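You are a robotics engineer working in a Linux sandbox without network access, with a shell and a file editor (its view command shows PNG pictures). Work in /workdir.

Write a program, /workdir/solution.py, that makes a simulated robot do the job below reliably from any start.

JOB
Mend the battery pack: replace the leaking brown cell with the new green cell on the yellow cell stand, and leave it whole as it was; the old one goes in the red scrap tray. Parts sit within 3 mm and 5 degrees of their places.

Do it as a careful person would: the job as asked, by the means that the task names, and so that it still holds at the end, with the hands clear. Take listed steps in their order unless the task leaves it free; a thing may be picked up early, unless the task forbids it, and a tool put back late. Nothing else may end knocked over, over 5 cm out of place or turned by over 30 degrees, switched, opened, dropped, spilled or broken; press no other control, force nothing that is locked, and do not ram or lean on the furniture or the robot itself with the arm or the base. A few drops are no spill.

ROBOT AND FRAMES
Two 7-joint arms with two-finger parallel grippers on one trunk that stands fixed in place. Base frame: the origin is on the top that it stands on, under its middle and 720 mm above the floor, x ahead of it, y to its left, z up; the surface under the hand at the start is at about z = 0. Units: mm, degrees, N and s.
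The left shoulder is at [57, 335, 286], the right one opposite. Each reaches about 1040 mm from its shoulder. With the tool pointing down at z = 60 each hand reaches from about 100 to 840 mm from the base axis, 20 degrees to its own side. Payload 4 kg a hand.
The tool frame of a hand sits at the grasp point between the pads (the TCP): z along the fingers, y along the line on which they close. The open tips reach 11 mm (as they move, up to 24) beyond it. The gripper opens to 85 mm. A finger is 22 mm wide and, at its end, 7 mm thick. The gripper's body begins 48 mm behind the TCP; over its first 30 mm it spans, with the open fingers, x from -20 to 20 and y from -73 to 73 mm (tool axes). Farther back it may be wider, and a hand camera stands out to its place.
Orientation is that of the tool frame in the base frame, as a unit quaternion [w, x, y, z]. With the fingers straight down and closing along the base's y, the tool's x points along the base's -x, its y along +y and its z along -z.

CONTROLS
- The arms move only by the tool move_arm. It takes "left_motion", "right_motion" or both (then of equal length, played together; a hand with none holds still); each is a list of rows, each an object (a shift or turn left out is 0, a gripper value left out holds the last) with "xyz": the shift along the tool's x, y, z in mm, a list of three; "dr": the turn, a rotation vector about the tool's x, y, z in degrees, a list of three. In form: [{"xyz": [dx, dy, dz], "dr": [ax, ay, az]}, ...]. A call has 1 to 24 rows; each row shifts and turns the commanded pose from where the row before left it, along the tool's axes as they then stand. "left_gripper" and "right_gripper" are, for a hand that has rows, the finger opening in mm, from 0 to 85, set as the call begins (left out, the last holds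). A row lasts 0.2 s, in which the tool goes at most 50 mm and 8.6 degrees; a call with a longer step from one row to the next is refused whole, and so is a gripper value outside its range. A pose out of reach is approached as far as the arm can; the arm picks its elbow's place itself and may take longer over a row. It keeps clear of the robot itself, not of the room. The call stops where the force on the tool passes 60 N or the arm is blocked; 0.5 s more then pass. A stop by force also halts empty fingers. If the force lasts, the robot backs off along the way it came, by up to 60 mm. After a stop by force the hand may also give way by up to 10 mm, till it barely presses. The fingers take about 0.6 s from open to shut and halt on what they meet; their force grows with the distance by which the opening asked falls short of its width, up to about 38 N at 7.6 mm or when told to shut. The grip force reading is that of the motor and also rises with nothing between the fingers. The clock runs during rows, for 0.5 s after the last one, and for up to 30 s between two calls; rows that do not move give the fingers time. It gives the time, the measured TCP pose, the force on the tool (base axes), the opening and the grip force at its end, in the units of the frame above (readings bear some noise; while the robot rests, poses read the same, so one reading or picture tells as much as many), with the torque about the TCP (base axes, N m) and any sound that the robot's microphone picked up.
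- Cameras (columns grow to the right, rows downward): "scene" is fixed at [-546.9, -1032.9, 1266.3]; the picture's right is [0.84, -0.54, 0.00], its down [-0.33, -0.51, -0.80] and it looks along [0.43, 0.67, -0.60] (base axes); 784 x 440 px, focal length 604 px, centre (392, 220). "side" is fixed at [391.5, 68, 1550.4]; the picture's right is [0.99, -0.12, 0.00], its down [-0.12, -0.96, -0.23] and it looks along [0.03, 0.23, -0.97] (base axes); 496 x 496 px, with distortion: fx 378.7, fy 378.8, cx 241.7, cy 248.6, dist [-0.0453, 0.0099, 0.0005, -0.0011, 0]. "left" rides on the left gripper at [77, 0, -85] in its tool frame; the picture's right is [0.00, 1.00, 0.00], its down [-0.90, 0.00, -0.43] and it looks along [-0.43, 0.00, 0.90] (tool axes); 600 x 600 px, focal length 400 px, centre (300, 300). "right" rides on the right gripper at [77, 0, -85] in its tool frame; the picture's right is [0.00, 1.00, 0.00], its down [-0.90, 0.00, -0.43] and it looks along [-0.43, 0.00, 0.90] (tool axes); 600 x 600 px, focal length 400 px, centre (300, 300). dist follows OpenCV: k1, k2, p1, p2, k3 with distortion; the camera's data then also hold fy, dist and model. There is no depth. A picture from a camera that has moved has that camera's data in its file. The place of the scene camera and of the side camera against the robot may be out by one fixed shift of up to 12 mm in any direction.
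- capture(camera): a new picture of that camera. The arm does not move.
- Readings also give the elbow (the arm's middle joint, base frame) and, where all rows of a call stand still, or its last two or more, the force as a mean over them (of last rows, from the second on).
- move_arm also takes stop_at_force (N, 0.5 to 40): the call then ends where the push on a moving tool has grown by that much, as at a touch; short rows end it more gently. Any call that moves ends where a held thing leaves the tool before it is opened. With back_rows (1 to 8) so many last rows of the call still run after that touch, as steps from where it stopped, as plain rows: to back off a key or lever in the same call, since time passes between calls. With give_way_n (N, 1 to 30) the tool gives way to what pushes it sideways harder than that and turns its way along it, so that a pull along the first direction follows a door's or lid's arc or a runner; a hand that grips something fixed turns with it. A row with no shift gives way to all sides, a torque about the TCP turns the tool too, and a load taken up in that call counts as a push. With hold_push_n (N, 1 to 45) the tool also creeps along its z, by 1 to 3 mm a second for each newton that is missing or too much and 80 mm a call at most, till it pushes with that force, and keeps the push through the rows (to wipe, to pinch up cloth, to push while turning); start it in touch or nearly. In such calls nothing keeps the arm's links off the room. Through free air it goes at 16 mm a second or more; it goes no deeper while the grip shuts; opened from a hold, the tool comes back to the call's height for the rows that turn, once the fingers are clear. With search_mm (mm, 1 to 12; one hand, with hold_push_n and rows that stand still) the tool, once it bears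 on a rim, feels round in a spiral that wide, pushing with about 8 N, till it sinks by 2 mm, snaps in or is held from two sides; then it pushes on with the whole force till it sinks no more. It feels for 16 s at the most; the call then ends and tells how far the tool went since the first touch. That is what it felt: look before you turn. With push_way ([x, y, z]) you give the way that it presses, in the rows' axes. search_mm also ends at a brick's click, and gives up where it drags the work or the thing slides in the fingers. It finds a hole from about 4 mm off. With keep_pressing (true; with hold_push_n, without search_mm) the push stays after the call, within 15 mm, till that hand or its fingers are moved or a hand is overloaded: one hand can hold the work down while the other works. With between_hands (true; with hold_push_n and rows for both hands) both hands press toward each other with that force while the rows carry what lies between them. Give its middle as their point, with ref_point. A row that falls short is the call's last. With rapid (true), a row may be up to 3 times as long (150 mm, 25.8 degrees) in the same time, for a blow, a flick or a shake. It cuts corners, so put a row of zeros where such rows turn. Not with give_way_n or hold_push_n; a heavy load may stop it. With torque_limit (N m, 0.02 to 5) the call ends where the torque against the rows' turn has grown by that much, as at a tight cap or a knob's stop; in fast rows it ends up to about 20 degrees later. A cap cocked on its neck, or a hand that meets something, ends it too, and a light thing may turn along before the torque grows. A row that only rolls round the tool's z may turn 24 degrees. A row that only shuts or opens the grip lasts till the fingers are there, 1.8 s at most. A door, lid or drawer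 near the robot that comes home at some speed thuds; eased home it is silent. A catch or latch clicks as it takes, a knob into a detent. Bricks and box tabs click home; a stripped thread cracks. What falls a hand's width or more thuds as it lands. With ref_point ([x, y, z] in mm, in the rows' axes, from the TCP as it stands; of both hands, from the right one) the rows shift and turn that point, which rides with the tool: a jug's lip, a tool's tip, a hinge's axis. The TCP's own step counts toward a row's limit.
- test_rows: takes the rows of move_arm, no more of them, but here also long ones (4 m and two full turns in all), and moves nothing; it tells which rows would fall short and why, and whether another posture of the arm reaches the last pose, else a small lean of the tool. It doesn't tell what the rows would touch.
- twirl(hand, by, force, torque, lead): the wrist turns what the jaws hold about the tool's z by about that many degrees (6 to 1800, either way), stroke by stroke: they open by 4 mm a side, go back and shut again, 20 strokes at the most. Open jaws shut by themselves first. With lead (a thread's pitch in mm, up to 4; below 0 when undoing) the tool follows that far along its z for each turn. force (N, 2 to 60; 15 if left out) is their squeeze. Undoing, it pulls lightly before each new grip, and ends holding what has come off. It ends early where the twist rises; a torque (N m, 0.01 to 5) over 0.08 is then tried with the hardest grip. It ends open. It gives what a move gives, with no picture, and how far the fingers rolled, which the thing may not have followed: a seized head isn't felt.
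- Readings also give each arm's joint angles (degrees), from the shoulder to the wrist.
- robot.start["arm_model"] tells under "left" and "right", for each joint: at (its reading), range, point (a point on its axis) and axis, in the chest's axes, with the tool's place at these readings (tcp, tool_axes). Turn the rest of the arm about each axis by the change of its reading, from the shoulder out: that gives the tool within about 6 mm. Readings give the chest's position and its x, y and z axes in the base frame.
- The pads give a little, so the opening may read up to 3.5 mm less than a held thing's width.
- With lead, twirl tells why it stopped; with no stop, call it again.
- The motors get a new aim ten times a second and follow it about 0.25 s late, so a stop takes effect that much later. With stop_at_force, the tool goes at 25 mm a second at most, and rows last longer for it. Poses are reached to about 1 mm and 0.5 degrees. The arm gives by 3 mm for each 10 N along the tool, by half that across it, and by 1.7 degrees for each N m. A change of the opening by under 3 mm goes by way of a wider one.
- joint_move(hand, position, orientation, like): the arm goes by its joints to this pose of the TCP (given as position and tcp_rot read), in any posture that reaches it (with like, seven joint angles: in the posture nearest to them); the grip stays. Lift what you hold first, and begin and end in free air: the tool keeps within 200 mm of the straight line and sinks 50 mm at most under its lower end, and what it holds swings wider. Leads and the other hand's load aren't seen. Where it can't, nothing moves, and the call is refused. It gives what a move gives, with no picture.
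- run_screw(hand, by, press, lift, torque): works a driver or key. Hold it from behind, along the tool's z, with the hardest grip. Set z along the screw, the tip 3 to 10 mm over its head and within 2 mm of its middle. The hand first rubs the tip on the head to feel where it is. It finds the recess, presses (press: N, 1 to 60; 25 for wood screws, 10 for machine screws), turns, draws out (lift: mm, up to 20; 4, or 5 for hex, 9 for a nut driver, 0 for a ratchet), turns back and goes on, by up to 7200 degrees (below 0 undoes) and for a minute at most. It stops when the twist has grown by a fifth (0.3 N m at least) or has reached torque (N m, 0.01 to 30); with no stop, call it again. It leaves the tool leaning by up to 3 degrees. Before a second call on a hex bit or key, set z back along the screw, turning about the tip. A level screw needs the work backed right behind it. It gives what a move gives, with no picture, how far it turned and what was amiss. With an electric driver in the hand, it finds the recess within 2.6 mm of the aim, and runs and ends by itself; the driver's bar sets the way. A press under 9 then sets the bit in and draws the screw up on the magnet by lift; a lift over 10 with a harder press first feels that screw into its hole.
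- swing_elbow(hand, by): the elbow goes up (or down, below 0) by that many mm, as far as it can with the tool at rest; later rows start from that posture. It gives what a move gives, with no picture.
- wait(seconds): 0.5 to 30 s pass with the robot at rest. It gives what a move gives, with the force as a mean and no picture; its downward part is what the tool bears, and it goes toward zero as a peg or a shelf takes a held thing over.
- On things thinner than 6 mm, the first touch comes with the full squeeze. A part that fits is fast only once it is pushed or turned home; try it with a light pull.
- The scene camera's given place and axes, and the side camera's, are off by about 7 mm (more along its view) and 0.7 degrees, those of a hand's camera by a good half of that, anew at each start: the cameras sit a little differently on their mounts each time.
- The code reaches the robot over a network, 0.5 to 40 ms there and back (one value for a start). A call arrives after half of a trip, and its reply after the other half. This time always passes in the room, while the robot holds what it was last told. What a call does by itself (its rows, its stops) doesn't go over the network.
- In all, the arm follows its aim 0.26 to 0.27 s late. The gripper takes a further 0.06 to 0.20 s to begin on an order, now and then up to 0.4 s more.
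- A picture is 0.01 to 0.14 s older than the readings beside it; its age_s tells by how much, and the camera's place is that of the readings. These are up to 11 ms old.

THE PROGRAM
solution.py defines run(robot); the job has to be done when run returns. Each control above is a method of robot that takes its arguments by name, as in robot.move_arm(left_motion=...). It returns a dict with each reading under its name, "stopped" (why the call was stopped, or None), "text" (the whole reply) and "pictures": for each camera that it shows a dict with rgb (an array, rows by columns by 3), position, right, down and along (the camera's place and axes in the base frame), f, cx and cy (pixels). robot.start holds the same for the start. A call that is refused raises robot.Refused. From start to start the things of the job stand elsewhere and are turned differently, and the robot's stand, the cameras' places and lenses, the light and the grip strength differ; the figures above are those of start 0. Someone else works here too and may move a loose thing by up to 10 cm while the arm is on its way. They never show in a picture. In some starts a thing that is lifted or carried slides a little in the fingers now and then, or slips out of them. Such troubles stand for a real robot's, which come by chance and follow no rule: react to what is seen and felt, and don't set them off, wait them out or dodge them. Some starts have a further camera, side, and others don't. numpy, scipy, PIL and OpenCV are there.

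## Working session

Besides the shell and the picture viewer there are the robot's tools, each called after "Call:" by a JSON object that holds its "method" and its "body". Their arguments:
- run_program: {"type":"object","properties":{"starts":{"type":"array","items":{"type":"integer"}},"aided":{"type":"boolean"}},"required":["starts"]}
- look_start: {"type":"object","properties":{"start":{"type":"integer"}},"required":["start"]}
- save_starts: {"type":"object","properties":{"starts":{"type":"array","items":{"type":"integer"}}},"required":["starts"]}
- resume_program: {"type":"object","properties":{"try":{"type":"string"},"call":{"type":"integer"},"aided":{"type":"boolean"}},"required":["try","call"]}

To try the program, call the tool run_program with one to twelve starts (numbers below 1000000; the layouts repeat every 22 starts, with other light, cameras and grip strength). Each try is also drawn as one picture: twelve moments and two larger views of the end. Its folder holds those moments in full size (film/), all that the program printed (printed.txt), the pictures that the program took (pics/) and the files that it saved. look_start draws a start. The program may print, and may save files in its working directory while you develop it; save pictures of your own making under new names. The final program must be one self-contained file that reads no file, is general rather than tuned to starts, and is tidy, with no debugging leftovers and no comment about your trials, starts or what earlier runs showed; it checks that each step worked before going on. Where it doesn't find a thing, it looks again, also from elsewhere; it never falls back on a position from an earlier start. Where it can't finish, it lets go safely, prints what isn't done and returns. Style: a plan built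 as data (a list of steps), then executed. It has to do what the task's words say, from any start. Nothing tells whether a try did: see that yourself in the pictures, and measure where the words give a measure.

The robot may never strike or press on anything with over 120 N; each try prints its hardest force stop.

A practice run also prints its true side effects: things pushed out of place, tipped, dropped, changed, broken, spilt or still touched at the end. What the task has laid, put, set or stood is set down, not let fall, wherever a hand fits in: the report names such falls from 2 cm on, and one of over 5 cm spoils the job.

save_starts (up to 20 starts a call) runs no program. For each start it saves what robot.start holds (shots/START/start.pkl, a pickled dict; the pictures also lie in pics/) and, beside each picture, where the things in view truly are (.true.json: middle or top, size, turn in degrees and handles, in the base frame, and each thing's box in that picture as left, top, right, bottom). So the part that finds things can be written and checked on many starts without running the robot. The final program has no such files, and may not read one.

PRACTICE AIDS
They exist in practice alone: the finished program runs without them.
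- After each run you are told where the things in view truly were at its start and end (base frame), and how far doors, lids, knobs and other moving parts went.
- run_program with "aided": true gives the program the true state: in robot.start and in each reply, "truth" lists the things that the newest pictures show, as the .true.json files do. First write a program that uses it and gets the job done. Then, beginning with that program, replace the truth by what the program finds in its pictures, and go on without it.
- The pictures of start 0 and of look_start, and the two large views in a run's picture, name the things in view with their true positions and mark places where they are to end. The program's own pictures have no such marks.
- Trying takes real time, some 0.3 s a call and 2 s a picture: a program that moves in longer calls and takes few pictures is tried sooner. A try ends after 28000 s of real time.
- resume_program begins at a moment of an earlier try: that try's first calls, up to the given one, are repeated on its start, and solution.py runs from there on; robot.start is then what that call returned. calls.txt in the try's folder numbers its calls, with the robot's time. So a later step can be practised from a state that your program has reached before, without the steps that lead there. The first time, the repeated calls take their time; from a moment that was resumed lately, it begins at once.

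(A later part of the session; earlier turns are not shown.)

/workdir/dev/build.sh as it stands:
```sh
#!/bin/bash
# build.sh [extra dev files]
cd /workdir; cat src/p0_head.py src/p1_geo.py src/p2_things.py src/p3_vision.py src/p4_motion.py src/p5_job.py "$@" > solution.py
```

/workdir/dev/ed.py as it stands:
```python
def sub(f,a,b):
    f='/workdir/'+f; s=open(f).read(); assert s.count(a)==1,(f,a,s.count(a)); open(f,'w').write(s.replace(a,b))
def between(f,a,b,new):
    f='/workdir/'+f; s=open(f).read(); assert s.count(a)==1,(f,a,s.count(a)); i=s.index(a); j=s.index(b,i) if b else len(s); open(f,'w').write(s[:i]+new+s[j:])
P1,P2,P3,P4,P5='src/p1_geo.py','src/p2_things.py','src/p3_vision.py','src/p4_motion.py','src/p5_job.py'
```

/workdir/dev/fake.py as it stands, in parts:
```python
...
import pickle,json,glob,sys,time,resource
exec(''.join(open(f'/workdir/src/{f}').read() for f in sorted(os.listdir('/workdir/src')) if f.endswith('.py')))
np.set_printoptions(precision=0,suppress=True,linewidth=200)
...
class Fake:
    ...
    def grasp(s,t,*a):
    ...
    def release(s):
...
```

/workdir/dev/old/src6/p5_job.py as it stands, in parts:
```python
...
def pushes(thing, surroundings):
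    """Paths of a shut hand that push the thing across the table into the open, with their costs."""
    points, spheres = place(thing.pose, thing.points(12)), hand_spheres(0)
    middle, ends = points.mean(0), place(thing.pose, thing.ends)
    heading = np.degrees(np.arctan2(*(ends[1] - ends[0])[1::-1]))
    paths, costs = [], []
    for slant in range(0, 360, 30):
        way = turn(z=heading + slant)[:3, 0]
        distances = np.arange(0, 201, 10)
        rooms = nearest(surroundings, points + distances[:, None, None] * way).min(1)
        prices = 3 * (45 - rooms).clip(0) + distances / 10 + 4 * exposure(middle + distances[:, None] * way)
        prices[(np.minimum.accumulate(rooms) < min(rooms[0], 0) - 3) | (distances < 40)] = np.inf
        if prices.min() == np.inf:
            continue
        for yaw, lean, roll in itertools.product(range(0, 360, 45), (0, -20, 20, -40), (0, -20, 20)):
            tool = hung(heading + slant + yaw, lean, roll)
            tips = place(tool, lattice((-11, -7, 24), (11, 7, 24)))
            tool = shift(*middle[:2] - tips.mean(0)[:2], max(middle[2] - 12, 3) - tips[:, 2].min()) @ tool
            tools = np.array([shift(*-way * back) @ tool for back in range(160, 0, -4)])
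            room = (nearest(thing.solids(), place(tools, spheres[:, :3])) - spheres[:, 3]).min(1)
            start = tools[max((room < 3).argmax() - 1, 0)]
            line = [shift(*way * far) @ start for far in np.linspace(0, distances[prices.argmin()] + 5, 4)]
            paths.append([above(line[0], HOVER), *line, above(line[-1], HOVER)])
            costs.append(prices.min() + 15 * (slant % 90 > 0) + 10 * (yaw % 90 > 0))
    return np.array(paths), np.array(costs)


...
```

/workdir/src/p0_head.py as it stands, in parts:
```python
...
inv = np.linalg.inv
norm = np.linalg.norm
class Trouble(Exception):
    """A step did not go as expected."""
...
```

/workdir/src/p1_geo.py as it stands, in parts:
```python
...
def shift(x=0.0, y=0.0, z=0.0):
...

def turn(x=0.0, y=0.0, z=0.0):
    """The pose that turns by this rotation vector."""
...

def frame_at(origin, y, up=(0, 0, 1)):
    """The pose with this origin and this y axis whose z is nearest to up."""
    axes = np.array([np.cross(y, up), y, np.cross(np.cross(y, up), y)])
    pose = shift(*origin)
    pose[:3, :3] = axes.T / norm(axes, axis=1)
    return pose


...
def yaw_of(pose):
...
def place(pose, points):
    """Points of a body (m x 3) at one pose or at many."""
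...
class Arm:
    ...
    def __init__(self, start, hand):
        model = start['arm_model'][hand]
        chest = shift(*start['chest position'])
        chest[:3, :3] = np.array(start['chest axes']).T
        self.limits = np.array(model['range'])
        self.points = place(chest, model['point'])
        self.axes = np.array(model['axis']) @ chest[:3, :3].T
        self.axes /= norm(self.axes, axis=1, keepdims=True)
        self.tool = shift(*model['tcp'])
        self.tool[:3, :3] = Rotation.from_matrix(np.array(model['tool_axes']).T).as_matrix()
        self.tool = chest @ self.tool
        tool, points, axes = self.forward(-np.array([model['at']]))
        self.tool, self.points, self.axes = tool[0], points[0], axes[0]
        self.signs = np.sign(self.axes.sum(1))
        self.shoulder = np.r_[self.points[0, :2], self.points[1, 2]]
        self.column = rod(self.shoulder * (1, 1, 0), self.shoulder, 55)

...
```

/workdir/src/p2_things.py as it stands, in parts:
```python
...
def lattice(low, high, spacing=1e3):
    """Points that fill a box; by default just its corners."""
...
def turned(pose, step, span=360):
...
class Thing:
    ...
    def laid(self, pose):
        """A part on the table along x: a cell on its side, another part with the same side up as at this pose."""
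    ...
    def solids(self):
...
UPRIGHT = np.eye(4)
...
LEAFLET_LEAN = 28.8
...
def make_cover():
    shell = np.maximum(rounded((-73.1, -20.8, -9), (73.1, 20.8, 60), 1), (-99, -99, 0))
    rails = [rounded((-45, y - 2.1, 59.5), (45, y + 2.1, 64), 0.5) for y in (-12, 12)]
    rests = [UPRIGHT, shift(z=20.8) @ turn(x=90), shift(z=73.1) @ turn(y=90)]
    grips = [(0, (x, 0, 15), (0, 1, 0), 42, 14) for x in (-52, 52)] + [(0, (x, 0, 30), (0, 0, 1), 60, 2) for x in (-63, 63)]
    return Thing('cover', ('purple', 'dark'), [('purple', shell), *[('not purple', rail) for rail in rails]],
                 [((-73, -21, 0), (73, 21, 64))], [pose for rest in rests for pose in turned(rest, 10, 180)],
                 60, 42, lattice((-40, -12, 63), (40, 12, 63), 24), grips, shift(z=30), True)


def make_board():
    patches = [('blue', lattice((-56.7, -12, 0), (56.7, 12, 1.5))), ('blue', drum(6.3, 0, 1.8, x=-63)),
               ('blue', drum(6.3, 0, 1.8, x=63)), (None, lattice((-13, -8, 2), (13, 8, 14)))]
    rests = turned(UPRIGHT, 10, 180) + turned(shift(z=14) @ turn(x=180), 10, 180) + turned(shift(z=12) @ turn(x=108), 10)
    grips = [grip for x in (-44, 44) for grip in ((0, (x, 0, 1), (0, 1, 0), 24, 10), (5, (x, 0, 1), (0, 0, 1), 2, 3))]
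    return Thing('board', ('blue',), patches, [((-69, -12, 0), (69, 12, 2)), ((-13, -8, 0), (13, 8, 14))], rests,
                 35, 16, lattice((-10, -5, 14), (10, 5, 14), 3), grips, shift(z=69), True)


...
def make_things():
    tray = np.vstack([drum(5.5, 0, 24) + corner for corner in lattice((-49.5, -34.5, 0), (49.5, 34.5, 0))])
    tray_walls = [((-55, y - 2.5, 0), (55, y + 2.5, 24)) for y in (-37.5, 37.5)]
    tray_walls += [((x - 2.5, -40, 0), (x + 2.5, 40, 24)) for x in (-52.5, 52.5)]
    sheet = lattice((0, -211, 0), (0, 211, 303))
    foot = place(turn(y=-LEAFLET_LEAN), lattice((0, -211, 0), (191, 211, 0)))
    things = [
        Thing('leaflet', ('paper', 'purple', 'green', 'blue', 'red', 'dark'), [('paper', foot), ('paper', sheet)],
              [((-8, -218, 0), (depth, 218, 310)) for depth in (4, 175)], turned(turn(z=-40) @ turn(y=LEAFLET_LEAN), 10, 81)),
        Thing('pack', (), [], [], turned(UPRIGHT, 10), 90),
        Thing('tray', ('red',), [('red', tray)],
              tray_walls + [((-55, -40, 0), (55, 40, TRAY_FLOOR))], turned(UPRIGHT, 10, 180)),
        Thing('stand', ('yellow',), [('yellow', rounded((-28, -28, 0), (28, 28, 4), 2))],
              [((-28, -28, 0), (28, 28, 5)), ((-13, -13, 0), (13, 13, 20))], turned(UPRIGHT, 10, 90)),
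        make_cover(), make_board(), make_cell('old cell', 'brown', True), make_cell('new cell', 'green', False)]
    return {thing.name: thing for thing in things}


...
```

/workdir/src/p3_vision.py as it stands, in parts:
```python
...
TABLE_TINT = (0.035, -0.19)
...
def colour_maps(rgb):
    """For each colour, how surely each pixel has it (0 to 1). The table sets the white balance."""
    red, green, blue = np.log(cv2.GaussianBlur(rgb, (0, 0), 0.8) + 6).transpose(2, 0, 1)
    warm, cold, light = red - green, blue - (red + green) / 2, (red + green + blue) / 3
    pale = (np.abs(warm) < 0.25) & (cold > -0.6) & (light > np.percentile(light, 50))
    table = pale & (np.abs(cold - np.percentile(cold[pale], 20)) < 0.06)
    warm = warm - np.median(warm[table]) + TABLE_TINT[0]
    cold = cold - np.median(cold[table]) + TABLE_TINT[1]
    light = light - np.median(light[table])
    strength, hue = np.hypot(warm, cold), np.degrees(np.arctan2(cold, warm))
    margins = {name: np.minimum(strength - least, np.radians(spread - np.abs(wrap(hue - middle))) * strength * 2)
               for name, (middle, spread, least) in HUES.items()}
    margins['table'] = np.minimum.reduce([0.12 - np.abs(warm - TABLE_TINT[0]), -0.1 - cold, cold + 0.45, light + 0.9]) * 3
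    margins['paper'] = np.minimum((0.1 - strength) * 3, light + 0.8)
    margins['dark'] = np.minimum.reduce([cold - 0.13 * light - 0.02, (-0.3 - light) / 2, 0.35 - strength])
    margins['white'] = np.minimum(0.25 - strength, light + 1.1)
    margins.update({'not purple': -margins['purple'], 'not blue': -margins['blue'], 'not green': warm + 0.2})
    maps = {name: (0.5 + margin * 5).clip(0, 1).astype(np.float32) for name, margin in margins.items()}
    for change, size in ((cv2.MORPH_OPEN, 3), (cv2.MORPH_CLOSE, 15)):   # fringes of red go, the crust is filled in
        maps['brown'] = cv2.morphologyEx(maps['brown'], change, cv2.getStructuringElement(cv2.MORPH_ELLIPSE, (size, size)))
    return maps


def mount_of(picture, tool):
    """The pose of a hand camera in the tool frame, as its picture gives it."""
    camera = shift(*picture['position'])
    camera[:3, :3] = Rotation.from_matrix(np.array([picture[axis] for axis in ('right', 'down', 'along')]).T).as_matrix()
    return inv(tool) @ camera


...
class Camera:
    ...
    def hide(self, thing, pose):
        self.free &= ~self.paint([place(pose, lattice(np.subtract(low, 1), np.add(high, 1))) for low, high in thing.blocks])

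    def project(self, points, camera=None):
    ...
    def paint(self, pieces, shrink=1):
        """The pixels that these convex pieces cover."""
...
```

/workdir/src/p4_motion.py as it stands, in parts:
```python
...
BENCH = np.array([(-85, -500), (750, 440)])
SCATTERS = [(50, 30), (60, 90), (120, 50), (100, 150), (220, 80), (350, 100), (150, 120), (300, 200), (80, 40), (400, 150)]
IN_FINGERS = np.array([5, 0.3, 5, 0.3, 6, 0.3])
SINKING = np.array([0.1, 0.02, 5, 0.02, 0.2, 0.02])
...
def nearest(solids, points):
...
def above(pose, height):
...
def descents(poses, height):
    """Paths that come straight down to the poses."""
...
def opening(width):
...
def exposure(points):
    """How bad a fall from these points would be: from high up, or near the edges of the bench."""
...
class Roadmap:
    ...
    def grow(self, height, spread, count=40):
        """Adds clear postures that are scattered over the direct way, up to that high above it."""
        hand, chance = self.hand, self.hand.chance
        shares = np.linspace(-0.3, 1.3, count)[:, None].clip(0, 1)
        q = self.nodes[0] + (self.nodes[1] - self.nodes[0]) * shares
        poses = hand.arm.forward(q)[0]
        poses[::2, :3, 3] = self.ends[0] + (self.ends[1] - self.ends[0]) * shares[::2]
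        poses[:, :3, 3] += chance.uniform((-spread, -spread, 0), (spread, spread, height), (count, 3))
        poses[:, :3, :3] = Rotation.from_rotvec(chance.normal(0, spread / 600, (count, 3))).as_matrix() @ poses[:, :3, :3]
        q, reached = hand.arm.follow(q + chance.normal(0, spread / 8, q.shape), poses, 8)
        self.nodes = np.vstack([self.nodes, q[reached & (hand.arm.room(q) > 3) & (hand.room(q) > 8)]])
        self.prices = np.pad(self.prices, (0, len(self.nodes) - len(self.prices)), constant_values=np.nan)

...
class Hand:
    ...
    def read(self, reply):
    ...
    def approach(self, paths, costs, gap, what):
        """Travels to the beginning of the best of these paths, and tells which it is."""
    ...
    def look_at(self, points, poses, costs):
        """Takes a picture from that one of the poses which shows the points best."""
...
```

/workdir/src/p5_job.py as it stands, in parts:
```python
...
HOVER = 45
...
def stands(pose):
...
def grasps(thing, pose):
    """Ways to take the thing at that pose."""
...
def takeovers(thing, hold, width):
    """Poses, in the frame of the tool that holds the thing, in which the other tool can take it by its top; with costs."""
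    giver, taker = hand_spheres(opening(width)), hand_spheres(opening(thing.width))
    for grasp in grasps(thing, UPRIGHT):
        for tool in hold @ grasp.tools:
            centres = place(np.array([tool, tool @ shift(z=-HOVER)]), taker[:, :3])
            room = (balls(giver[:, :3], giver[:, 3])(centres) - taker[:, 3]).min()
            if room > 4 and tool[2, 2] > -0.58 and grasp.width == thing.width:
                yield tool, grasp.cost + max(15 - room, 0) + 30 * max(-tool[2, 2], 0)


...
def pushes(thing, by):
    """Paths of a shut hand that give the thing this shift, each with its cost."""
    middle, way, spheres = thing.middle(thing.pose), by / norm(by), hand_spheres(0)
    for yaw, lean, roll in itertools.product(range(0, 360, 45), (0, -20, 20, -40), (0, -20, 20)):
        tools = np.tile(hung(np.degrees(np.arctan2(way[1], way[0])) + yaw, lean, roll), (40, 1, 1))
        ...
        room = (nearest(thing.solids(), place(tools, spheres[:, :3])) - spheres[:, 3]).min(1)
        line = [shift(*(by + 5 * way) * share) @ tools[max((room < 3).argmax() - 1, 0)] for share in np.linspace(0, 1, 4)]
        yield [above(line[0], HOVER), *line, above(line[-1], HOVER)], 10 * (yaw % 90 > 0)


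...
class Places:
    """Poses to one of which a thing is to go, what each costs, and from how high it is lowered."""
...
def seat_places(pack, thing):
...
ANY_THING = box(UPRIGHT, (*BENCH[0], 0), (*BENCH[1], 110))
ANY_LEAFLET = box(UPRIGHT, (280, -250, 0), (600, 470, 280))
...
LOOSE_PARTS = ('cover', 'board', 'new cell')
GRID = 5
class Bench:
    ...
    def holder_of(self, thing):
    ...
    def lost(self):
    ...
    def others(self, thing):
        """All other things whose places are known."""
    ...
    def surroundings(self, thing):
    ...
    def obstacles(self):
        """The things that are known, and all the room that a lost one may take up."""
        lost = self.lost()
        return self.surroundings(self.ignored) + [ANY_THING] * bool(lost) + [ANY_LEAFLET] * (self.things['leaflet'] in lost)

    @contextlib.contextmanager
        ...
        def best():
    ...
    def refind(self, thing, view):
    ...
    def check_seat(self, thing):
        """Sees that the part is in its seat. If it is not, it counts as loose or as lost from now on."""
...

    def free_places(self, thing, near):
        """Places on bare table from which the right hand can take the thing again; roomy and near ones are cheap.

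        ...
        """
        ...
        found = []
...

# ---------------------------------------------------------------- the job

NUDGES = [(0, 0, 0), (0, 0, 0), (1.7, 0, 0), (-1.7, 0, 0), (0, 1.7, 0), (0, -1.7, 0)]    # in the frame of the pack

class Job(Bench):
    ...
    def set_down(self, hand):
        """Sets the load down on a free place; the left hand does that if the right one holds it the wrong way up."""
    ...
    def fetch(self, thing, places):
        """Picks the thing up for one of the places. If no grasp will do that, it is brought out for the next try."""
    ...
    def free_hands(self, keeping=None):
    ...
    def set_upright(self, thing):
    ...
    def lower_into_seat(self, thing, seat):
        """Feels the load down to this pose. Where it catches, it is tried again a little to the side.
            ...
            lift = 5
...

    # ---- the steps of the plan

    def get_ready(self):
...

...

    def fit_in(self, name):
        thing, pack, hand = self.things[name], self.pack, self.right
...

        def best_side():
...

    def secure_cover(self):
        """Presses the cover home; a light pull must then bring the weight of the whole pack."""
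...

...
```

```bash
cd /workdir && cat > dev/t0.py <<'E'
exec(open('/workdir/dev/ed.py').read())
sub(P2,"""    grips = [(0, (x, 0, 15), (0, 1, 0), 42, 14) for x in (-52, 52)] + [(0, (x, 0, 30), (0, 0, 1), 60, 2) for x in (-63, 63)]
""","""    grips = [(0, (x, 0, 15), (0, 1, 0), 42, 14) for x in (-52, 52)]
    grips += [(0, (x, 0, 30), (0, 0, 1), 60, 2) for x in (-63, 63)]
""")
sub(P2,"""    rests = turned(UPRIGHT, 10, 180) + turned(shift(z=14) @ turn(x=180), 10, 180) + turned(shift(z=12) @ turn(x=108), 10)
""","""    upside_down, on_edge = shift(z=14) @ turn(x=180), shift(z=12) @ turn(x=108)
    rests = turned(UPRIGHT, 10, 180) + turned(upside_down, 10, 180) + turned(on_edge, 10)
""")
sub(P2,"""              [((-8, -218, 0), (depth, 218, 310)) for depth in (4, 175)], turned(turn(z=-40) @ turn(y=LEAFLET_LEAN), 10, 81)),
""","""              [((-8, -218, 0), (depth, 218, 310)) for depth in (4, 175)],
              turned(turn(z=-40) @ turn(y=LEAFLET_LEAN), 10, 81)),
""")
sub(P3,"""    margins['table'] = np.minimum.reduce([0.12 - np.abs(warm - TABLE_TINT[0]), -0.1 - cold, cold + 0.45, light + 0.9]) * 3
""","""    off_tint = np.abs(warm - TABLE_TINT[0])
    margins['table'] = np.minimum.reduce([0.12 - off_tint, -0.1 - cold, cold + 0.45, light + 0.9]) * 3
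""")
sub(P3,"""        maps['brown'] = cv2.morphologyEx(maps['brown'], change, cv2.getStructuringElement(cv2.MORPH_ELLIPSE, (size, size)))
""","""        disc = cv2.getStructuringElement(cv2.MORPH_ELLIPSE, (size, size))
        maps['brown'] = cv2.morphologyEx(maps['brown'], change, disc)
""")
sub(P3,"""    camera = shift(*picture['position'])
    camera[:3, :3] = Rotation.from_matrix(np.array([picture[axis] for axis in ('right', 'down', 'along')]).T).as_matrix()
    return inv(tool) @ camera
""","""    return inv(tool) @ pose_from(picture['position'], [picture['right'], picture['down'], picture['along']])
""")
sub(P1,"""def frame_at(origin""",'''def pose_from(origin, axes):
    """The pose with this origin and these x, y and z axes, which may be a little out of square."""
    pose = shift(*origin)
    pose[:3, :3] = Rotation.from_matrix(np.transpose(axes)).as_matrix()
    return pose


def frame_at(origin''')
sub(P1,"""        chest = shift(*start['chest position'])
        chest[:3, :3] = np.array(start['chest axes']).T
""","""        chest = pose_from(start['chest position'], start['chest axes'])
""")
sub(P1,"""        self.tool = shift(*model['tcp'])
        self.tool[:3, :3] = Rotation.from_matrix(np.array(model['tool_axes']).T).as_matrix()
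        self.tool = chest @ self.tool
""","""        self.tool = chest @ pose_from(model['tcp'], model['tool_axes'])
""")
sub(P3,"""        self.free &= ~self.paint([place(pose, lattice(np.subtract(low, 1), np.add(high, 1))) for low, high in thing.blocks])
""","""        boxes = [lattice(np.subtract(low, 1), np.add(high, 1)) for low, high in thing.blocks]
        self.free &= ~self.paint([place(pose, corners) for corners in boxes])
""")
between(P4,"SCATTERS = ","IN_FINGERS","""SCATTERS = [        # how high and how wide the postures of a roadmap are strewn, round by round
    (50, 30), (60, 90), (120, 50), (100, 150), (220, 80), (350, 100), (150, 120), (300, 200), (80, 40), (400, 150)]
""")
sub(P4,"""        poses[:, :3, :3] = Rotation.from_rotvec(chance.normal(0, spread / 600, (count, 3))).as_matrix() @ poses[:, :3, :3]
""","""        tilts = Rotation.from_rotvec(chance.normal(0, spread / 600, (count, 3)))
        poses[:, :3, :3] = tilts.as_matrix() @ poses[:, :3, :3]
""")
sub(P5,'''"""Poses, in the frame of the tool that holds the thing, in which the other tool can take it by its top; with costs."""''',
 '''"""Poses, from the tool that holds the thing, in which the other tool can take it by its top; with costs."""''')
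sub(P5,"""        line = [shift(*(by + 5 * way) * share) @ tools[max((room < 3).argmax() - 1, 0)] for share in np.linspace(0, 1, 4)]
""","""        start = tools[max((room < 3).argmax() - 1, 0)]
        line = [shift(*(by + 5 * way) * share) @ start for share in np.linspace(0, 1, 4)]
""")
sub(P5,"""        lost = self.lost()
        return self.surroundings(self.ignored) + [ANY_THING] * bool(lost) + [ANY_LEAFLET] * (self.things['leaflet'] in lost)
""","""        unknown = {ANY_LEAFLET if thing.name == 'leaflet' else ANY_THING for thing in self.lost()}
        return self.surroundings(self.ignored) + list(unknown)
""")
between(P5,"    def free_places(self, thing, near):","\n\n# ---------------------------------------------------------------- the job",'''    def rate_spots(self, thing, poses, near):
        """For each pose of the thing, the room of bare table round it, and a cost: roomy and near ones are cheap."""
        points = place(poses, thing.points(25))
        around = cv2.distanceTransform(np.pad(self.bare, 1).astype(np.uint8), cv2.DIST_L2, 5)[1:-1, 1:-1] * GRID
        cells = ((points[..., :2] - BENCH[0]) / GRID).round().astype(int).clip(0, np.array(around.shape) - 1)
        room = np.minimum(around[cells[..., 0], cells[..., 1]], nearest(self.obstacles() + self.fixtures, points))
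        costs = (min(70, 30 + points[..., 2].max()) - room.min(1)).clip(0) / 2
        costs += 4 * exposure(poses[:, :3, 3]) + norm(poses[:, :2, 3] - near[:2, 3], axis=1) / 25
        for other in self.others(thing):
            if other.name in LOOSE_PARTS and not stands(other.pose):
                costs += (200 - nearest(other.solids(), points).min(1)).clip(0) / 2
        return room.min(1), costs

    def free_places(self, thing, near):
        """Places on bare table from which the right hand can take the thing again.

        A part that cannot be stood up at once may be laid where a leaning hand can get at it.
        """
        spots = self.grid[::5, ::5][(self.bare & (self.grid[..., 0] < 400))[::5, ::5]]
        ways, found = [(UPRIGHT, 0, 0)], []
        if thing.is_cell or not stands(near):
            ways.append((thing.laid(near), 45, 80))
        for rest, lean, extra in ways:
            poses = np.array([shift(*spot) @ pose for spot in spots for pose in turned(rest, 30)])
            room, costs = self.rate_spots(thing, poses, near)
            cheapest = np.array([number for number in np.argsort(costs) if room[number] > 20][:240], int)
            tools = np.concatenate([grasp.tools for grasp in grasps(thing, rest)])
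            tools = [tool for tool in tools if abs(np.degrees(np.arcsin(-tool[0, 2])) - lean) < 1
                     and abs(tool[1, 1]) > 0.999 and (lean or norm(tool[:2, 3]) < 1)]
            ease = np.full(len(cheapest), -np.inf)
            for tool in tools:
                paths = descents(poses[cheapest] @ inv(rest) @ tool, HOVER)
                ease = np.maximum(ease, self.right.ease(paths, opening(thing.width)))
            found += [(poses[number], extra + costs[number] + (60 - score) / 2)
                      for number, score in zip(cheapest, ease) if np.isfinite(score)]
        if not found:
            raise Trouble(f'there is no free place for the {thing.name}')
        return Places(*(np.array(column) for column in zip(*found)))
''')
between(P5,"    def fit_in(self, name):","    def secure_cover(self):",'''    def best_side(self):
        """The number of the seat pose to which the right hand can best bring its load, or None."""
        hand = self.right
        return hand.best(seat_places(self.pack, hand.load).paths(hand.hold), 0, opening(hand.width))[1]

    def is_ready_to_seat(self, hand):
        return hand is self.right and hand.sure_hold and stands(hand.pose @ hand.hold) and self.best_side() is not None

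    def seat_load(self):
        """Looks at the pack and at the right hand's load from beside the seat, then lowers the load into it."""
        pack, hand, thing, side = self.pack, self.right, self.right.load, self.best_side()
        if side is None:
            raise Trouble(f'the {thing.name} cannot be brought to its seat')
        hover = seat_places(pack, thing).paths(hand.hold)[side, 0]
        offsets = np.array(list(itertools.product((-30, 0, 30, 60), (-90, -70, -50, 50, 70, 90), (10, 40))))
        poses = np.array([shift(*(turn(z=yaw_of(hover))[:3, :3] @ offset)) @ hover for offset in offsets])
        self.refind(pack, hand.look_at(place(pack.pose, pack.points(15)), poses, norm(offsets, axis=1) / 8))
        places = seat_places(pack, thing)
        hand.approach(places.paths(hand.hold)[[side]], 0, opening(hand.width), f'the seat of the {thing.name}')
        self.lower_into_seat(thing, places.poses[side])
        hand.release()
        hand.line(above(hand.aim, HOVER))

    def fit_in(self, name):
        thing = self.things[name]
        if name == 'cover' and not self.things['board'].fitted:
            self.fit_in('board')
        self.free_hands(thing)
        holder = self.holder_of(thing)
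        if holder and not self.is_ready_to_seat(holder):
            self.set_down(holder)
        if not self.right.load and not thing.fitted:
            self.set_upright(thing)
        if not thing.fitted:
            if not self.right.load:
                self.fetch(thing, seat_places(self.pack, thing))
            self.seat_load()
            self.check_seat(thing)

''')
# move the three helpers in front of the steps
s=open('/workdir/'+P5).read()
i=s.index("    def best_side(self):"); k=s.index("    def fit_in(self, name):"); blk=s[i:k]; s=s[:i]+s[k:]
s=s.replace("    # ---- the steps of the plan\n",blk+"    # ---- the steps of the plan\n"); open('/workdir/'+P5,'w').write(s)
E
python dev/t0.py; awk 'length>120 {print FILENAME":"FNR": "$0}' src/*.py; (python dev/fake.py 12 4 5 | cut -c1-200 & python dev/fake.py 2 6 16 | cut -c1-200; wait)
```

```text
2 cpu26 sim335 c168 p41 m223 hold44 l^cover:12 v40,125l12t0h102 r^board:0 v215,250l0t0h114 r^old:13 v36,-198l49t62h109 r^new:45 v390,-125l45t0h45 r^new:0 v175,109l0t0h119 r^board:0 v159,125l0t0h102 r^
6 cpu21 sim342 c163 p37 m251 hold56 l^cover:24 v315,-250l24t0h99 r^board:12 v215,300l12t0h114 r^old:25 v132,34l37t62h104 r^new:13 v117,194l13t0h102 r^board:12 v95,202l12t0h132 r^cover:12 v95,202l12t0h
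16 cpu19 sim288 c149 p37 m251 hold32 l^cover:24 v340,-175l24t0h93 r^board:0 v190,25l0t0h114 r^old:13 v36,-198l49t62h104 r^new:0 v95,158l0t0h102 r^board:0 v118,160l0t0h102 r^cover:0 v118,160l0t0h132 r^
12 cpu28 sim392 c201 p45 m225 hold44 l^cover:12 v340,-225l12t0h97 r^board:0 v390,-325l0t0h146 r^old:13 v36,-198l49t62h107 r^new:35 v231,-328l35t90h45 r^new:55 v265,-150l35t0h104 r^new:0 v152,105l0t0h1
4 cpu23 sim355 c159 p37 m246 hold56 l^cover:36 v340,-175l36t0h96 r^board:12 v65,125l12t0h114 r^old:25 v108,-23l37t62h127 r^new:13 v121,211l13t0h102 r^board:12 v99,217l12t0h102 r^cover:12 v99,217l12t0h
5 cpu18 sim275 c145 p37 m253 hold44 l^cover:0 v365,-150l0t0h104 r^board:0 v215,75l0t0h114 r^old:25 v36,-198l37t62h107 r^new:25 v122,38l25t0h102 r^board:0 v121,61l0t0h102 r^cover:12 v121,61l12t0h102 r^
```

```bash
cd /workdir && dev/build.sh dev/dbg.py dev/rdrop.py && python -c "import ast;ast.parse(open('solution.py').read())"
```

```text
(no output)
```

Call:
{"method": "run_program", "body": {"starts": [2235,2257,2258,2259,2260,2261,2262,2263,2264,2265,2266,2268], "aided": true}}

```text
start 2235: the program ran to its end; ended at 554 s after 243 calls; force stops 0; side effects: none; picture: runs/044_start2235/film.png
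truly, at the start (base frame, mm): battery pack case middle [150.0, 27.0, 39.0], turned -126.0 degrees; green cell middle [322.0, -89.0, 33.0], turned 21.0 degrees; pack cover middle [161.0, 41.0, 61.0], turned -126.0 degrees; red scrap tray top [60.0, -170.0, 3.0], turned -90.0 degrees; leaflet middle [389.0, 172.0, 133.0], turned -103.0 degrees; yellow cell stand middle [180.0, -125.0, 10.0], turned -90.0 degrees
truly, at the end (base frame, mm): battery pack case middle [149.0, 28.0, 39.0], turned -124.0 degrees; green cell middle [185.0, 80.0, 37.0], turned -125.0 degrees; green cell middle [172.0, 61.0, 37.0], turned -124.0 degrees; green cell middle [159.0, 42.0, 37.0], turned -124.0 degrees; green cell middle [146.0, 23.0, 37.0], turned -36.0 degrees; green cell middle [133.0, 4.0, 37.0], turned -124.0 degrees; blue contact board middle [159.0, 42.0, 76.0], turned -124.0 degrees; pack cover middle [365.0, -221.0, 21.0], turned -148.0 degrees; leaking brown cell middle [48.0, -177.0, 12.0], turned -35.0 degrees; red scrap tray top [59.0, -170.0, 3.0], turned -90.0 degrees; alcohol bottle cap middle [280.0, -660.0, 117.0], turned 90.0 degrees; parts washing cup middle [320.0, -560.0, 25.0], turned 90.0 degrees; cleaning alcohol bottle middle [280.0, -660.0, 58.0], turned 90.0 degrees; dusting brush middle [148.0, -515.0, 4.0], turned 10.0 degrees; blackened fuse middle [150.0, -400.0, 3.0], turned 100.0 degrees
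truly, parts that move: spares drawer slides from 0 (shut) to 280 (open) mm: 0 at the start, 0 to 0 on the way, 0 at the end; tool drawer slides from 0 (shut) to 280 (open) mm: 0 at the start, 0 to 0 on the way, 0 at the end
put the leaking cell in the scrap tray: the right arm has lost the old cell
fit the cover: the right arm has lost the cover
fit the cover: the cover has slid in the fingers
fit the cover: the right hand cannot reach a free place
fit the cover: the right hand cannot reach a free place
fit the cover: the right hand cannot reach a free place
fit the cover: the right hand cannot reach a free place
fit the cover: the right hand cannot reach a free place
fit the cover: the right hand cannot reach a free place
Not done: fit the cover; press the cover home and try it; take the hands away

start 2257: the program ran to its end; ended at 602 s after 308 calls; force stops 0; side effects: none; picture: runs/044_start2257/film.png
truly, at the start (base frame, mm): battery pack case middle [150.0, 27.0, 39.0], turned -126.0 degrees; green cell middle [322.0, -89.0, 33.0], turned 21.0 degrees; pack cover middle [161.0, 41.0, 61.0], turned -126.0 degrees; red scrap tray top [60.0, -170.0, 3.0], turned -90.0 degrees; leaflet middle [389.0, 172.0, 133.0], turned -103.0 degrees; yellow cell stand middle [180.0, -125.0, 10.0], turned -90.0 degrees
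truly, at the end (base frame, mm): battery pack case middle [151.0, 26.0, 39.0], turned -126.0 degrees; pack cover middle [161.0, 40.0, 61.0], turned -126.0 degrees; leaking brown cell middle [60.0, -181.0, 12.0], turned -180.0 degrees; red scrap tray top [59.0, -180.0, 3.0], turned -89.0 degrees; alcohol bottle cap middle [280.0, -660.0, 117.0], turned 90.0 degrees; parts washing cup middle [320.0, -560.0, 25.0], turned 90.0 degrees; cleaning alcohol bottle middle [280.0, -660.0, 58.0], turned 90.0 degrees; dusting brush middle [148.0, -515.0, 4.0], turned 10.0 degrees; blackened fuse middle [150.0, -400.0, 3.0], turned 100.0 degrees
truly, parts that move: spares drawer slides from 0 (shut) to 280 (open) mm: 0 at the start, 0 to 0 on the way, 0 at the end; tool drawer slides from 0 (shut) to 280 (open) mm: 0 at the start, 0 to 0 on the way, 0 at the end
put the leaking cell in the scrap tray: the right arm has lost the old cell
put the leaking cell in the scrap tray: no grasp takes the old cell to its place
put the leaking cell in the scrap tray: the tray has been moved
fit the cover: the right arm has lost the cover
The pack is mended.

start 2258: the program ran to its end; ended at 660 s after 367 calls; force stops 0; side effects: none; picture: runs/044_start2258/film.png
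truly, at the start (base frame, mm): battery pack case middle [111.0, 94.0, 39.0], turned -78.0 degrees; green cell middle [177.0, -189.0, 33.0], turned 112.0 degrees; pack cover middle [108.0, 111.0, 61.0], turned -78.0 degrees; red scrap tray top [60.0, -170.0, 3.0], turned -90.0 degrees; leaflet middle [311.0, 147.0, 133.0], turned -97.0 degrees; yellow cell stand middle [180.0, -125.0, 10.0], turned -90.0 degrees
truly, at the end (base frame, mm): battery pack case middle [110.0, 96.0, 39.0], turned -79.0 degrees; green cell middle [111.0, 90.0, 37.0], turned -55.0 degrees; pack cover middle [107.0, 113.0, 61.0], turned -78.0 degrees; leaking brown cell middle [51.0, -185.0, 12.0], turned -39.0 degrees; red scrap tray top [60.0, -170.0, 3.0], turned -90.0 degrees; alcohol bottle cap middle [280.0, -660.0, 117.0], turned 90.0 degrees; parts washing cup middle [320.0, -560.0, 25.0], turned 90.0 degrees; cleaning alcohol bottle middle [280.0, -660.0, 58.0], turned 90.0 degrees; dusting brush middle [148.0, -515.0, 4.0], turned 10.0 degrees
truly, parts that move: spares drawer slides from 0 (shut) to 280 (open) mm: 0 at the start, 0 to 0 on the way, 0 at the end; tool drawer slides from 0 (shut) to 280 (open) mm: 0 at the start, 0 to 0 on the way, 0 at the end
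fit the new cell: the right arm has lost the new cell
fit the new cell: the right arm has lost the new cell
fit the new cell: the right arm has lost the new cell
fit the new cell: the right arm has lost the new cell
fit the cover: the right arm has lost the cover
The pack is mended.

start 2259: the program ran to its end; ended at 436 s after 199 calls; force stops 0; side effects: none; picture: runs/044_start2259/film.png
truly, at the start (base frame, mm): battery pack case middle [168.0, 194.0, 39.0], turned -35.0 degrees; green cell middle [182.0, 85.0, 33.0], turned 146.0 degrees; pack cover middle [154.0, 204.0, 61.0], turned -35.0 degrees; red scrap tray top [60.0, -170.0, 3.0], turned -90.0 degrees; leaflet middle [392.0, 91.0, 133.0], turned -87.0 degrees; soldering station switch middle [764.0, 669.0, 47.0], slid to 0.0 (shut 0.0, open 8.0); soldering station plug middle [774.0, 500.0, 20.0], turned 90.0 degrees; soldering station middle [788.0, 635.0, 12.0], turned -180.0 degrees; soldering heat dial middle [808.0, 667.0, 48.0], turned to 0.0 degrees (shut 0.0, open 120.0); soldering station cord middle [818.0, 516.0, 38.0]; yellow cell stand middle [180.0, -125.0, 10.0], turned -90.0 degrees
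truly, at the end (base frame, mm): battery pack case middle [168.0, 193.0, 39.0], turned -34.0 degrees; green cell middle [116.0, 230.0, 37.0], turned -34.0 degrees; green cell middle [135.0, 216.0, 37.0], turned -34.0 degrees; green cell middle [154.0, 203.0, 37.0], turned -34.0 degrees; green cell middle [173.0, 191.0, 37.0], turned 118.0 degrees; green cell middle [192.0, 177.0, 37.0], turned -34.0 degrees; blue contact board middle [154.0, 203.0, 76.0], turned -34.0 degrees; pack cover middle [364.0, -219.0, 21.0], turned -147.0 degrees; leaking brown cell middle [55.0, -192.0, 12.0], turned -40.0 degrees; red scrap tray top [60.0, -170.0, 3.0], turned -90.0 degrees; alcohol bottle cap middle [280.0, -660.0, 117.0], turned 90.0 degrees; parts washing cup middle [320.0, -560.0, 25.0], turned 90.0 degrees; cleaning alcohol bottle middle [280.0, -660.0, 58.0], turned 90.0 degrees; dusting brush middle [148.0, -515.0, 4.0], turned 10.0 degrees; blackened fuse middle [150.0, -400.0, 3.0], turned 100.0 degrees
truly, parts that move: soldering station switch slides from 0 (shut) to 8 (open) mm: 0 at the start, 0 to 0 on the way, 0 at the end; soldering heat dial turns from 0 (shut) to 120 (open) degrees: 0 at the start, 0 to 0 on the way, 0 at the end; spares drawer slides from 0 (shut) to 280 (open) mm: 0 at the start, 0 to 0 on the way, 0 at the end; tool drawer slides from 0 (shut) to 280 (open) mm: 0 at the start, 0 to 0 on the way, 0 at the end
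fit the cover: the right arm has lost the cover
fit the cover: the cover has slid in the fingers
fit the cover: the right hand cannot reach a free place
fit the cover: the right hand cannot reach a free place
fit the cover: the right hand cannot reach a free place
fit the cover: the right hand cannot reach a free place
fit the cover: the right hand cannot reach a free place
fit the cover: the right hand cannot reach a free place
Not done: fit the cover; press the cover home and try it; take the hands away

start 2260: the program ran to its end; ended at 475 s after 227 calls; force stops 0; side effects: none; picture: runs/044_start2260/film.png
truly, at the start (base frame, mm): battery pack case middle [101.0, 159.0, 39.0], turned -175.0 degrees; green cell middle [234.0, 111.0, 33.0], turned -27.0 degrees; pack cover middle [118.0, 160.0, 61.0], turned -175.0 degrees; red scrap tray top [60.0, -170.0, 3.0], turned -90.0 degrees; leaflet middle [402.0, 185.0, 133.0], turned -87.0 degrees; yellow cell stand middle [180.0, -125.0, 10.0], turned -90.0 degrees
truly, at the end (base frame, mm): battery pack case middle [100.0, 159.0, 39.0], turned -175.0 degrees; green cell middle [164.0, 164.0, 37.0], turned -175.0 degrees; green cell middle [141.0, 162.0, 37.0], turned -176.0 degrees; green cell middle [118.0, 160.0, 37.0], turned -176.0 degrees; green cell middle [45.0, -87.0, 9.0], turned -96.0 degrees; green cell middle [72.0, 157.0, 37.0], turned -176.0 degrees; blue contact board middle [340.0, -125.0, 7.0], turned 150.0 degrees; pack cover middle [190.0, 25.0, 31.0], turned 150.0 degrees; leaking brown cell middle [54.0, -189.0, 12.0], turned -39.0 degrees; red scrap tray top [60.0, -171.0, 3.0], turned -90.0 degrees; parts washing cup middle [320.0, -560.0,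 25.0], turned 90.0 degrees; dusting brush middle [148.0, -515.0, 4.0], turned 10.0 degrees; blackened fuse middle [150.0, -400.0, 3.0], turned 100.0 degrees
truly, parts that move: spares drawer slides from 0 (shut) to 280 (open) mm: 0 at the start, 0 to 0 on the way, 0 at the end; tool drawer slides from 0 (shut) to 280 (open) mm: 0 at the start, 0 to 0 on the way, 0 at the end
fit the new cell: the right arm has lost the new cell
fit the new cell: the fingers met something on their way to the new cell
fit the new cell: the fingers met something on their way to the new cell
fit the new cell: the fingers met something on their way to the new cell
fit the new cell: the fingers met something on their way to the new cell
fit the new cell: the fingers met something on their way to the new cell
fit the new cell: the fingers met something on their way to the new cell
fit the new cell: the fingers met something on their way to the new cell
Not done: fit the new cell; see that the pack holds five green cells; fit the contact board; fit the cover; press the cover home and try it; take the hands away

start 2261: the program ran to its end; ended at 735 s after 394 calls; force stops 0; side effects: none; picture: runs/044_start2261/film.png
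truly, at the start (base frame, mm): battery pack case middle [127.0, 157.0, 39.0], turned -109.0 degrees; green cell middle [160.0, 3.0, 33.0], turned -153.0 degrees; pack cover middle [132.0, 174.0, 61.0], turned -109.0 degrees; red scrap tray top [60.0, -170.0, 3.0], turned -90.0 degrees; leaflet middle [351.0, 135.0, 133.0], turned -85.0 degrees; yellow cell stand middle [180.0, -125.0, 10.0], turned -90.0 degrees
truly, at the end (base frame, mm): battery pack case middle [128.0, 159.0, 39.0], turned -108.0 degrees; pack cover middle [134.0, 175.0, 61.0], turned -108.0 degrees; leaking brown cell middle [54.0, -185.0, 12.0], turned -38.0 degrees; red scrap tray top [60.0, -170.0, 3.0], turned -90.0 degrees; alcohol bottle cap middle [280.0, -660.0, 117.0], turned 90.0 degrees; parts washing cup middle [320.0, -560.0, 25.0], turned 90.0 degrees; cleaning alcohol bottle middle [280.0, -660.0, 58.0], turned 90.0 degrees; dusting brush middle [148.0, -515.0, 4.0], turned 10.0 degrees; blackened fuse middle [150.0, -400.0, 3.0], turned 100.0 degrees
truly, parts that move: spares drawer slides from 0 (shut) to 280 (open) mm: 0 at the start, 0 to 0 on the way, 0 at the end; tool drawer slides from 0 (shut) to 280 (open) mm: 0 at the start, 0 to 0 on the way, 0 at the end
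fit the new cell: the right arm has lost the new cell
fit the new cell: the right arm has lost the new cell
fit the new cell: the right arm has lost the new cell
fit the contact board: the right arm has lost the board
fit the contact board: no grasp takes the board to its place
The pack is mended.

start 2262: the program ran to its end; ended at 526 s after 288 calls; force stops 0; side effects: none; picture: runs/044_start2262/film.png
truly, at the start (base frame, mm): battery pack case middle [136.0, 32.0, 39.0], turned -54.0 degrees; green cell middle [171.0, -214.0, 33.0], turned -25.0 degrees; pack cover middle [126.0, 46.0, 61.0], turned -54.0 degrees; red scrap tray top [60.0, -170.0, 3.0], turned -90.0 degrees; leaflet middle [400.0, 130.0, 133.0], turned -103.0 degrees; parts washing cup middle [320.0, -560.0, 25.0], turned 90.0 degrees; alcohol bottle cap middle [280.0, -660.0, 117.0], turned 90.0 degrees; dusting brush middle [148.0, -515.0, 4.0], turned 10.0 degrees; cleaning alcohol bottle middle [280.0, -660.0, 58.0], turned 90.0 degrees; yellow cell stand middle [180.0, -125.0, 10.0], turned -90.0 degrees
truly, at the end (base frame, mm): battery pack case middle [136.0, 32.0, 39.0], turned -54.0 degrees; green cell middle [140.0, 28.0, 37.0], turned -157.0 degrees; pack cover middle [126.0, 46.0, 61.0], turned -54.0 degrees; leaking brown cell middle [52.0, -184.0, 12.0], turned -40.0 degrees; red scrap tray top [60.0, -170.0, 3.0], turned -90.0 degrees; alcohol bottle cap middle [280.0, -660.0, 117.0], turned 90.0 degrees; parts washing cup middle [320.0, -560.0, 25.0], turned 90.0 degrees; cleaning alcohol bottle middle [280.0, -660.0, 58.0], turned 90.0 degrees; dusting brush middle [148.0, -515.0, 4.0], turned 10.0 degrees; blackened fuse middle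 [150.0, -400.0, 3.0], turned 100.0 degrees
truly, parts that move: spares drawer slides from 0 (shut) to 280 (open) mm: 0 at the start, 0 to 0 on the way, 0 at the end; tool drawer slides from 0 (shut) to 280 (open) mm: 0 at the start, 0 to 0 on the way, 0 at the end
fit the contact board: the right arm has lost the board
fit the contact board: no grasp takes the board to its place
fit the cover: the right arm has lost the cover
fit the cover: the right arm has lost the cover
The pack is mended.

start 2263: the program ran to its end; ended at 490 s after 250 calls; force stops 0; side effects: none; picture: runs/044_start2263/film.png
truly, at the start (base frame, mm): battery pack case middle [201.0, 35.0, 39.0], turned -94.0 degrees; green cell middle [219.0, 166.0, 33.0], turned -70.0 degrees; pack cover middle [202.0, 52.0, 61.0], turned -94.0 degrees; red scrap tray top [60.0, -170.0, 3.0], turned -90.0 degrees; leaflet middle [402.0, 101.0, 133.0], turned -81.0 degrees; yellow cell stand middle [180.0, -125.0, 10.0], turned -90.0 degrees
truly, at the end (base frame, mm): battery pack case middle [202.0, 36.0, 39.0], turned -95.0 degrees; pack cover middle [204.0, 54.0, 61.0], turned -95.0 degrees; leaking brown cell middle [50.0, -184.0, 12.0], turned 143.0 degrees; red scrap tray top [59.0, -170.0, 3.0], turned -90.0 degrees; alcohol bottle cap middle [280.0, -660.0, 117.0], turned 90.0 degrees; parts washing cup middle [320.0, -560.0, 25.0], turned 90.0 degrees; cleaning alcohol bottle middle [280.0, -660.0, 58.0], turned 90.0 degrees; dusting brush middle [148.0, -515.0, 4.0], turned 10.0 degrees; blackened fuse middle [150.0, -400.0, 3.0], turned 100.0 degrees
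truly, parts that move: spares drawer slides from 0 (shut) to 280 (open) mm: 0 at the start, 0 to 0 on the way, 0 at the end; tool drawer slides from 0 (shut) to 280 (open) mm: 0 at the start, 0 to 0 on the way, 0 at the end
fit the cover: the right arm has lost the cover
The pack is mended.

start 2264: the program ran to its end; ended at 397 s after 228 calls; force stops 0; side effects: none; picture: runs/044_start2264/film.png
truly, at the start (base frame, mm): battery pack case middle [143.0, 125.0, 39.0], turned -83.0 degrees; green cell middle [217.0, -34.0, 33.0], turned 70.0 degrees; pack cover middle [141.0, 143.0, 61.0], turned -83.0 degrees; red scrap tray top [60.0, -170.0, 3.0], turned -90.0 degrees; leaflet middle [399.0, 87.0, 133.0], turned -84.0 degrees; yellow cell stand middle [180.0, -125.0, 10.0], turned -90.0 degrees
truly, at the end (base frame, mm): battery pack case middle [142.0, 126.0, 39.0], turned -83.0 degrees; pack cover middle [140.0, 143.0, 61.0], turned -83.0 degrees; leaking brown cell middle [53.0, -191.0, 12.0], turned -38.0 degrees; red scrap tray top [60.0, -170.0, 3.0], turned -90.0 degrees; alcohol bottle cap middle [280.0, -660.0, 117.0], turned 90.0 degrees; parts washing cup middle [320.0, -560.0, 25.0], turned 90.0 degrees; cleaning alcohol bottle middle [280.0, -660.0, 58.0], turned 90.0 degrees; dusting brush middle [148.0, -515.0, 4.0], turned 10.0 degrees
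truly, parts that move: spares drawer slides from 0 (shut) to 280 (open) mm: 0 at the start, 0 to 0 on the way, 0 at the end; tool drawer slides from 0 (shut) to 280 (open) mm: 0 at the start, 0 to 0 on the way, 0 at the end
fit the contact board: the right arm has lost the board
fit the cover: the right arm has lost the cover
The pack is mended.

start 2265: the program ran to its end; ended at 520 s after 252 calls; force stops 0; side effects: none; picture: runs/044_start2265/film.png
truly, at the start (base frame, mm): battery pack case middle [197.0, 172.0, 39.0], turned -94.0 degrees; green cell middle [99.0, 68.0, 33.0], turned 54.0 degrees; pack cover middle [198.0, 189.0, 61.0], turned -94.0 degrees; red scrap tray top [60.0, -170.0, 3.0], turned -90.0 degrees; leaflet middle [353.0, 186.0, 133.0], turned -88.0 degrees; yellow cell stand middle [180.0, -125.0, 10.0], turned -90.0 degrees; red scrap tray middle [60.0, -170.0, 12.0], turned -90.0 degrees; soldering station plug middle [774.0, 500.0, 20.0], turned 90.0 degrees
truly, at the end (base frame, mm): battery pack case middle [197.0, 173.0, 39.0], turned -94.0 degrees; green cell middle [197.0, 168.0, 37.0], turned -142.0 degrees; blue contact board middle [198.0, 190.0, 76.0], turned -94.0 degrees; pack cover middle [289.0, -131.0, 21.0], turned 25.0 degrees; leaking brown cell middle [51.0, -183.0, 12.0], turned -39.0 degrees; red scrap tray top [60.0, -170.0, 3.0], turned -90.0 degrees; parts washing cup middle [320.0, -560.0, 25.0], turned 90.0 degrees; dusting brush middle [148.0, -515.0, 4.0], turned 10.0 degrees
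truly, parts that move: spares drawer slides from 0 (shut) to 280 (open) mm: 0 at the start, 0 to 0 on the way, 0 at the end; tool drawer slides from 0 (shut) to 280 (open) mm: 0 at the start, 0 to 0 on the way, 0 at the end
take the cover off: the left arm has lost the cover
fit the new cell: the right arm has lost the new cell
fit the cover: the cover has slid in the fingers
fit the cover: the right hand cannot reach a free place
fit the cover: the right hand cannot reach a free place
fit the cover: the right hand cannot reach a free place
fit the cover: the right hand cannot reach a free place
fit the cover: the right hand cannot reach a free place
fit the cover: the right hand cannot reach a free place
fit the cover: the right hand cannot reach a free place
Not done: fit the cover; press the cover home and try it; take the hands away

start 2266: the program ran to its end; ended at 338 s after 188 calls; force stops 0; side effects: none; picture: runs/044_start2266/film.png
truly, at the start (base frame, mm): battery pack case middle [150.0, 48.0, 39.0], turned -106.0 degrees; green cell middle [248.0, 41.0, 33.0], turned -26.0 degrees; pack cover middle [155.0, 64.0, 61.0], turned -106.0 degrees; red scrap tray top [60.0, -170.0, 3.0], turned -90.0 degrees; leaflet middle [393.0, 160.0, 133.0], turned -93.0 degrees; soldering station plug middle [774.0, 500.0, 20.0], turned 90.0 degrees; yellow cell stand middle [180.0, -125.0, 10.0], turned -90.0 degrees; soldering station cord middle [818.0, 515.0, 38.0]
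truly, at the end (base frame, mm): battery pack case middle [151.0, 48.0, 39.0], turned -106.0 degrees; green cell middle [149.0, 43.0, 37.0], turned -132.0 degrees; pack cover middle [156.0, 65.0, 61.0], turned -106.0 degrees; leaking brown cell middle [52.0, -185.0, 12.0], turned 140.0 degrees; red scrap tray top [60.0, -170.0, 3.0], turned -90.0 degrees; alcohol bottle cap middle [280.0, -660.0, 117.0], turned 90.0 degrees; parts washing cup middle [320.0, -560.0, 25.0], turned 90.0 degrees; cleaning alcohol bottle middle [280.0, -660.0, 58.0], turned 90.0 degrees; dusting brush middle [148.0, -515.0, 4.0], turned 10.0 degrees
truly, parts that move: spares drawer slides from 0 (shut) to 280 (open) mm: 0 at the start, 0 to 0 on the way, 0 at the end; tool drawer slides from 0 (shut) to 280 (open) mm: 0 at the start, 0 to 0 on the way, 0 at the end
take the cover off: the left arm has lost the cover
fit the new cell: the right arm has lost the new cell
The pack is mended.

start 2268: the program ran to its end; ended at 437 s after 233 calls; force stops 0; side effects: none; picture: runs/044_start2268/film.png
truly, at the start (base frame, mm): battery pack case middle [171.0, 113.0, 39.0], turned -45.0 degrees; green cell middle [284.0, -137.0, 9.0], turned -153.0 degrees; pack cover middle [159.0, 125.0, 61.0], turned -45.0 degrees; red scrap tray top [60.0, -170.0, 3.0], turned -90.0 degrees; leaflet middle [401.0, 191.0, 133.0], turned -95.0 degrees; yellow cell stand middle [233.0, -95.0, 10.0], turned -61.0 degrees; soldering station plug middle [774.0, 500.0, 20.0], turned 90.0 degrees; soldering station cord middle [818.0, 515.0, 38.0]; soldering station switch middle [764.0, 669.0, 47.0], slid to 0.0 (shut 0.0, open 8.0); soldering station middle [788.0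, 635.0, 12.0], turned 180.0 degrees; soldering heat dial middle [808.0, 667.0, 48.0], turned to 0.0 degrees (shut 0.0, open 120.0)
truly, at the end (base frame, mm): battery pack case middle [172.0, 113.0, 39.0], turned -45.0 degrees; green cell middle [127.0, 158.0, 37.0], turned -45.0 degrees; green cell middle [143.0, 142.0, 37.0], turned -45.0 degrees; green cell middle [175.0, 109.0, 37.0], turned 8.0 degrees; blue contact board middle [160.0, 125.0, 76.0], turned -45.0 degrees; pack cover middle [160.0, 125.0, 61.0], turned -45.0 degrees; leaking brown cell middle [60.0, -173.0, 12.0], turned 180.0 degrees; red scrap tray top [60.0, -170.0, 3.0], turned -90.0 degrees; parts washing cup middle [320.0, -560.0, 25.0], turned 90.0 degrees; cleaning alcohol bottle middle [280.0, -660.0, 58.0], turned 90.0 degrees; dusting brush middle [148.0, -515.0, 4.0], turned 10.0 degrees; blackened fuse middle [150.0, -400.0, 3.0], turned 100.0 degrees
truly, parts that move: soldering station switch slides from 0 (shut) to 8 (open) mm: 0 at the start, 0 to 0 on the way, 0 at the end; soldering heat dial turns from 0 (shut) to 120 (open) degrees: 0 at the start, 0 to 0 on the way, 0 at the end; spares drawer slides from 0 (shut) to 280 (open) mm: 0 at the start, 0 to 0 on the way, 0 at the end
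take the contact board off: the right arm has lost the board
put the leaking cell in the scrap tray: the right arm has lost the old cell
The pack is mended.
```

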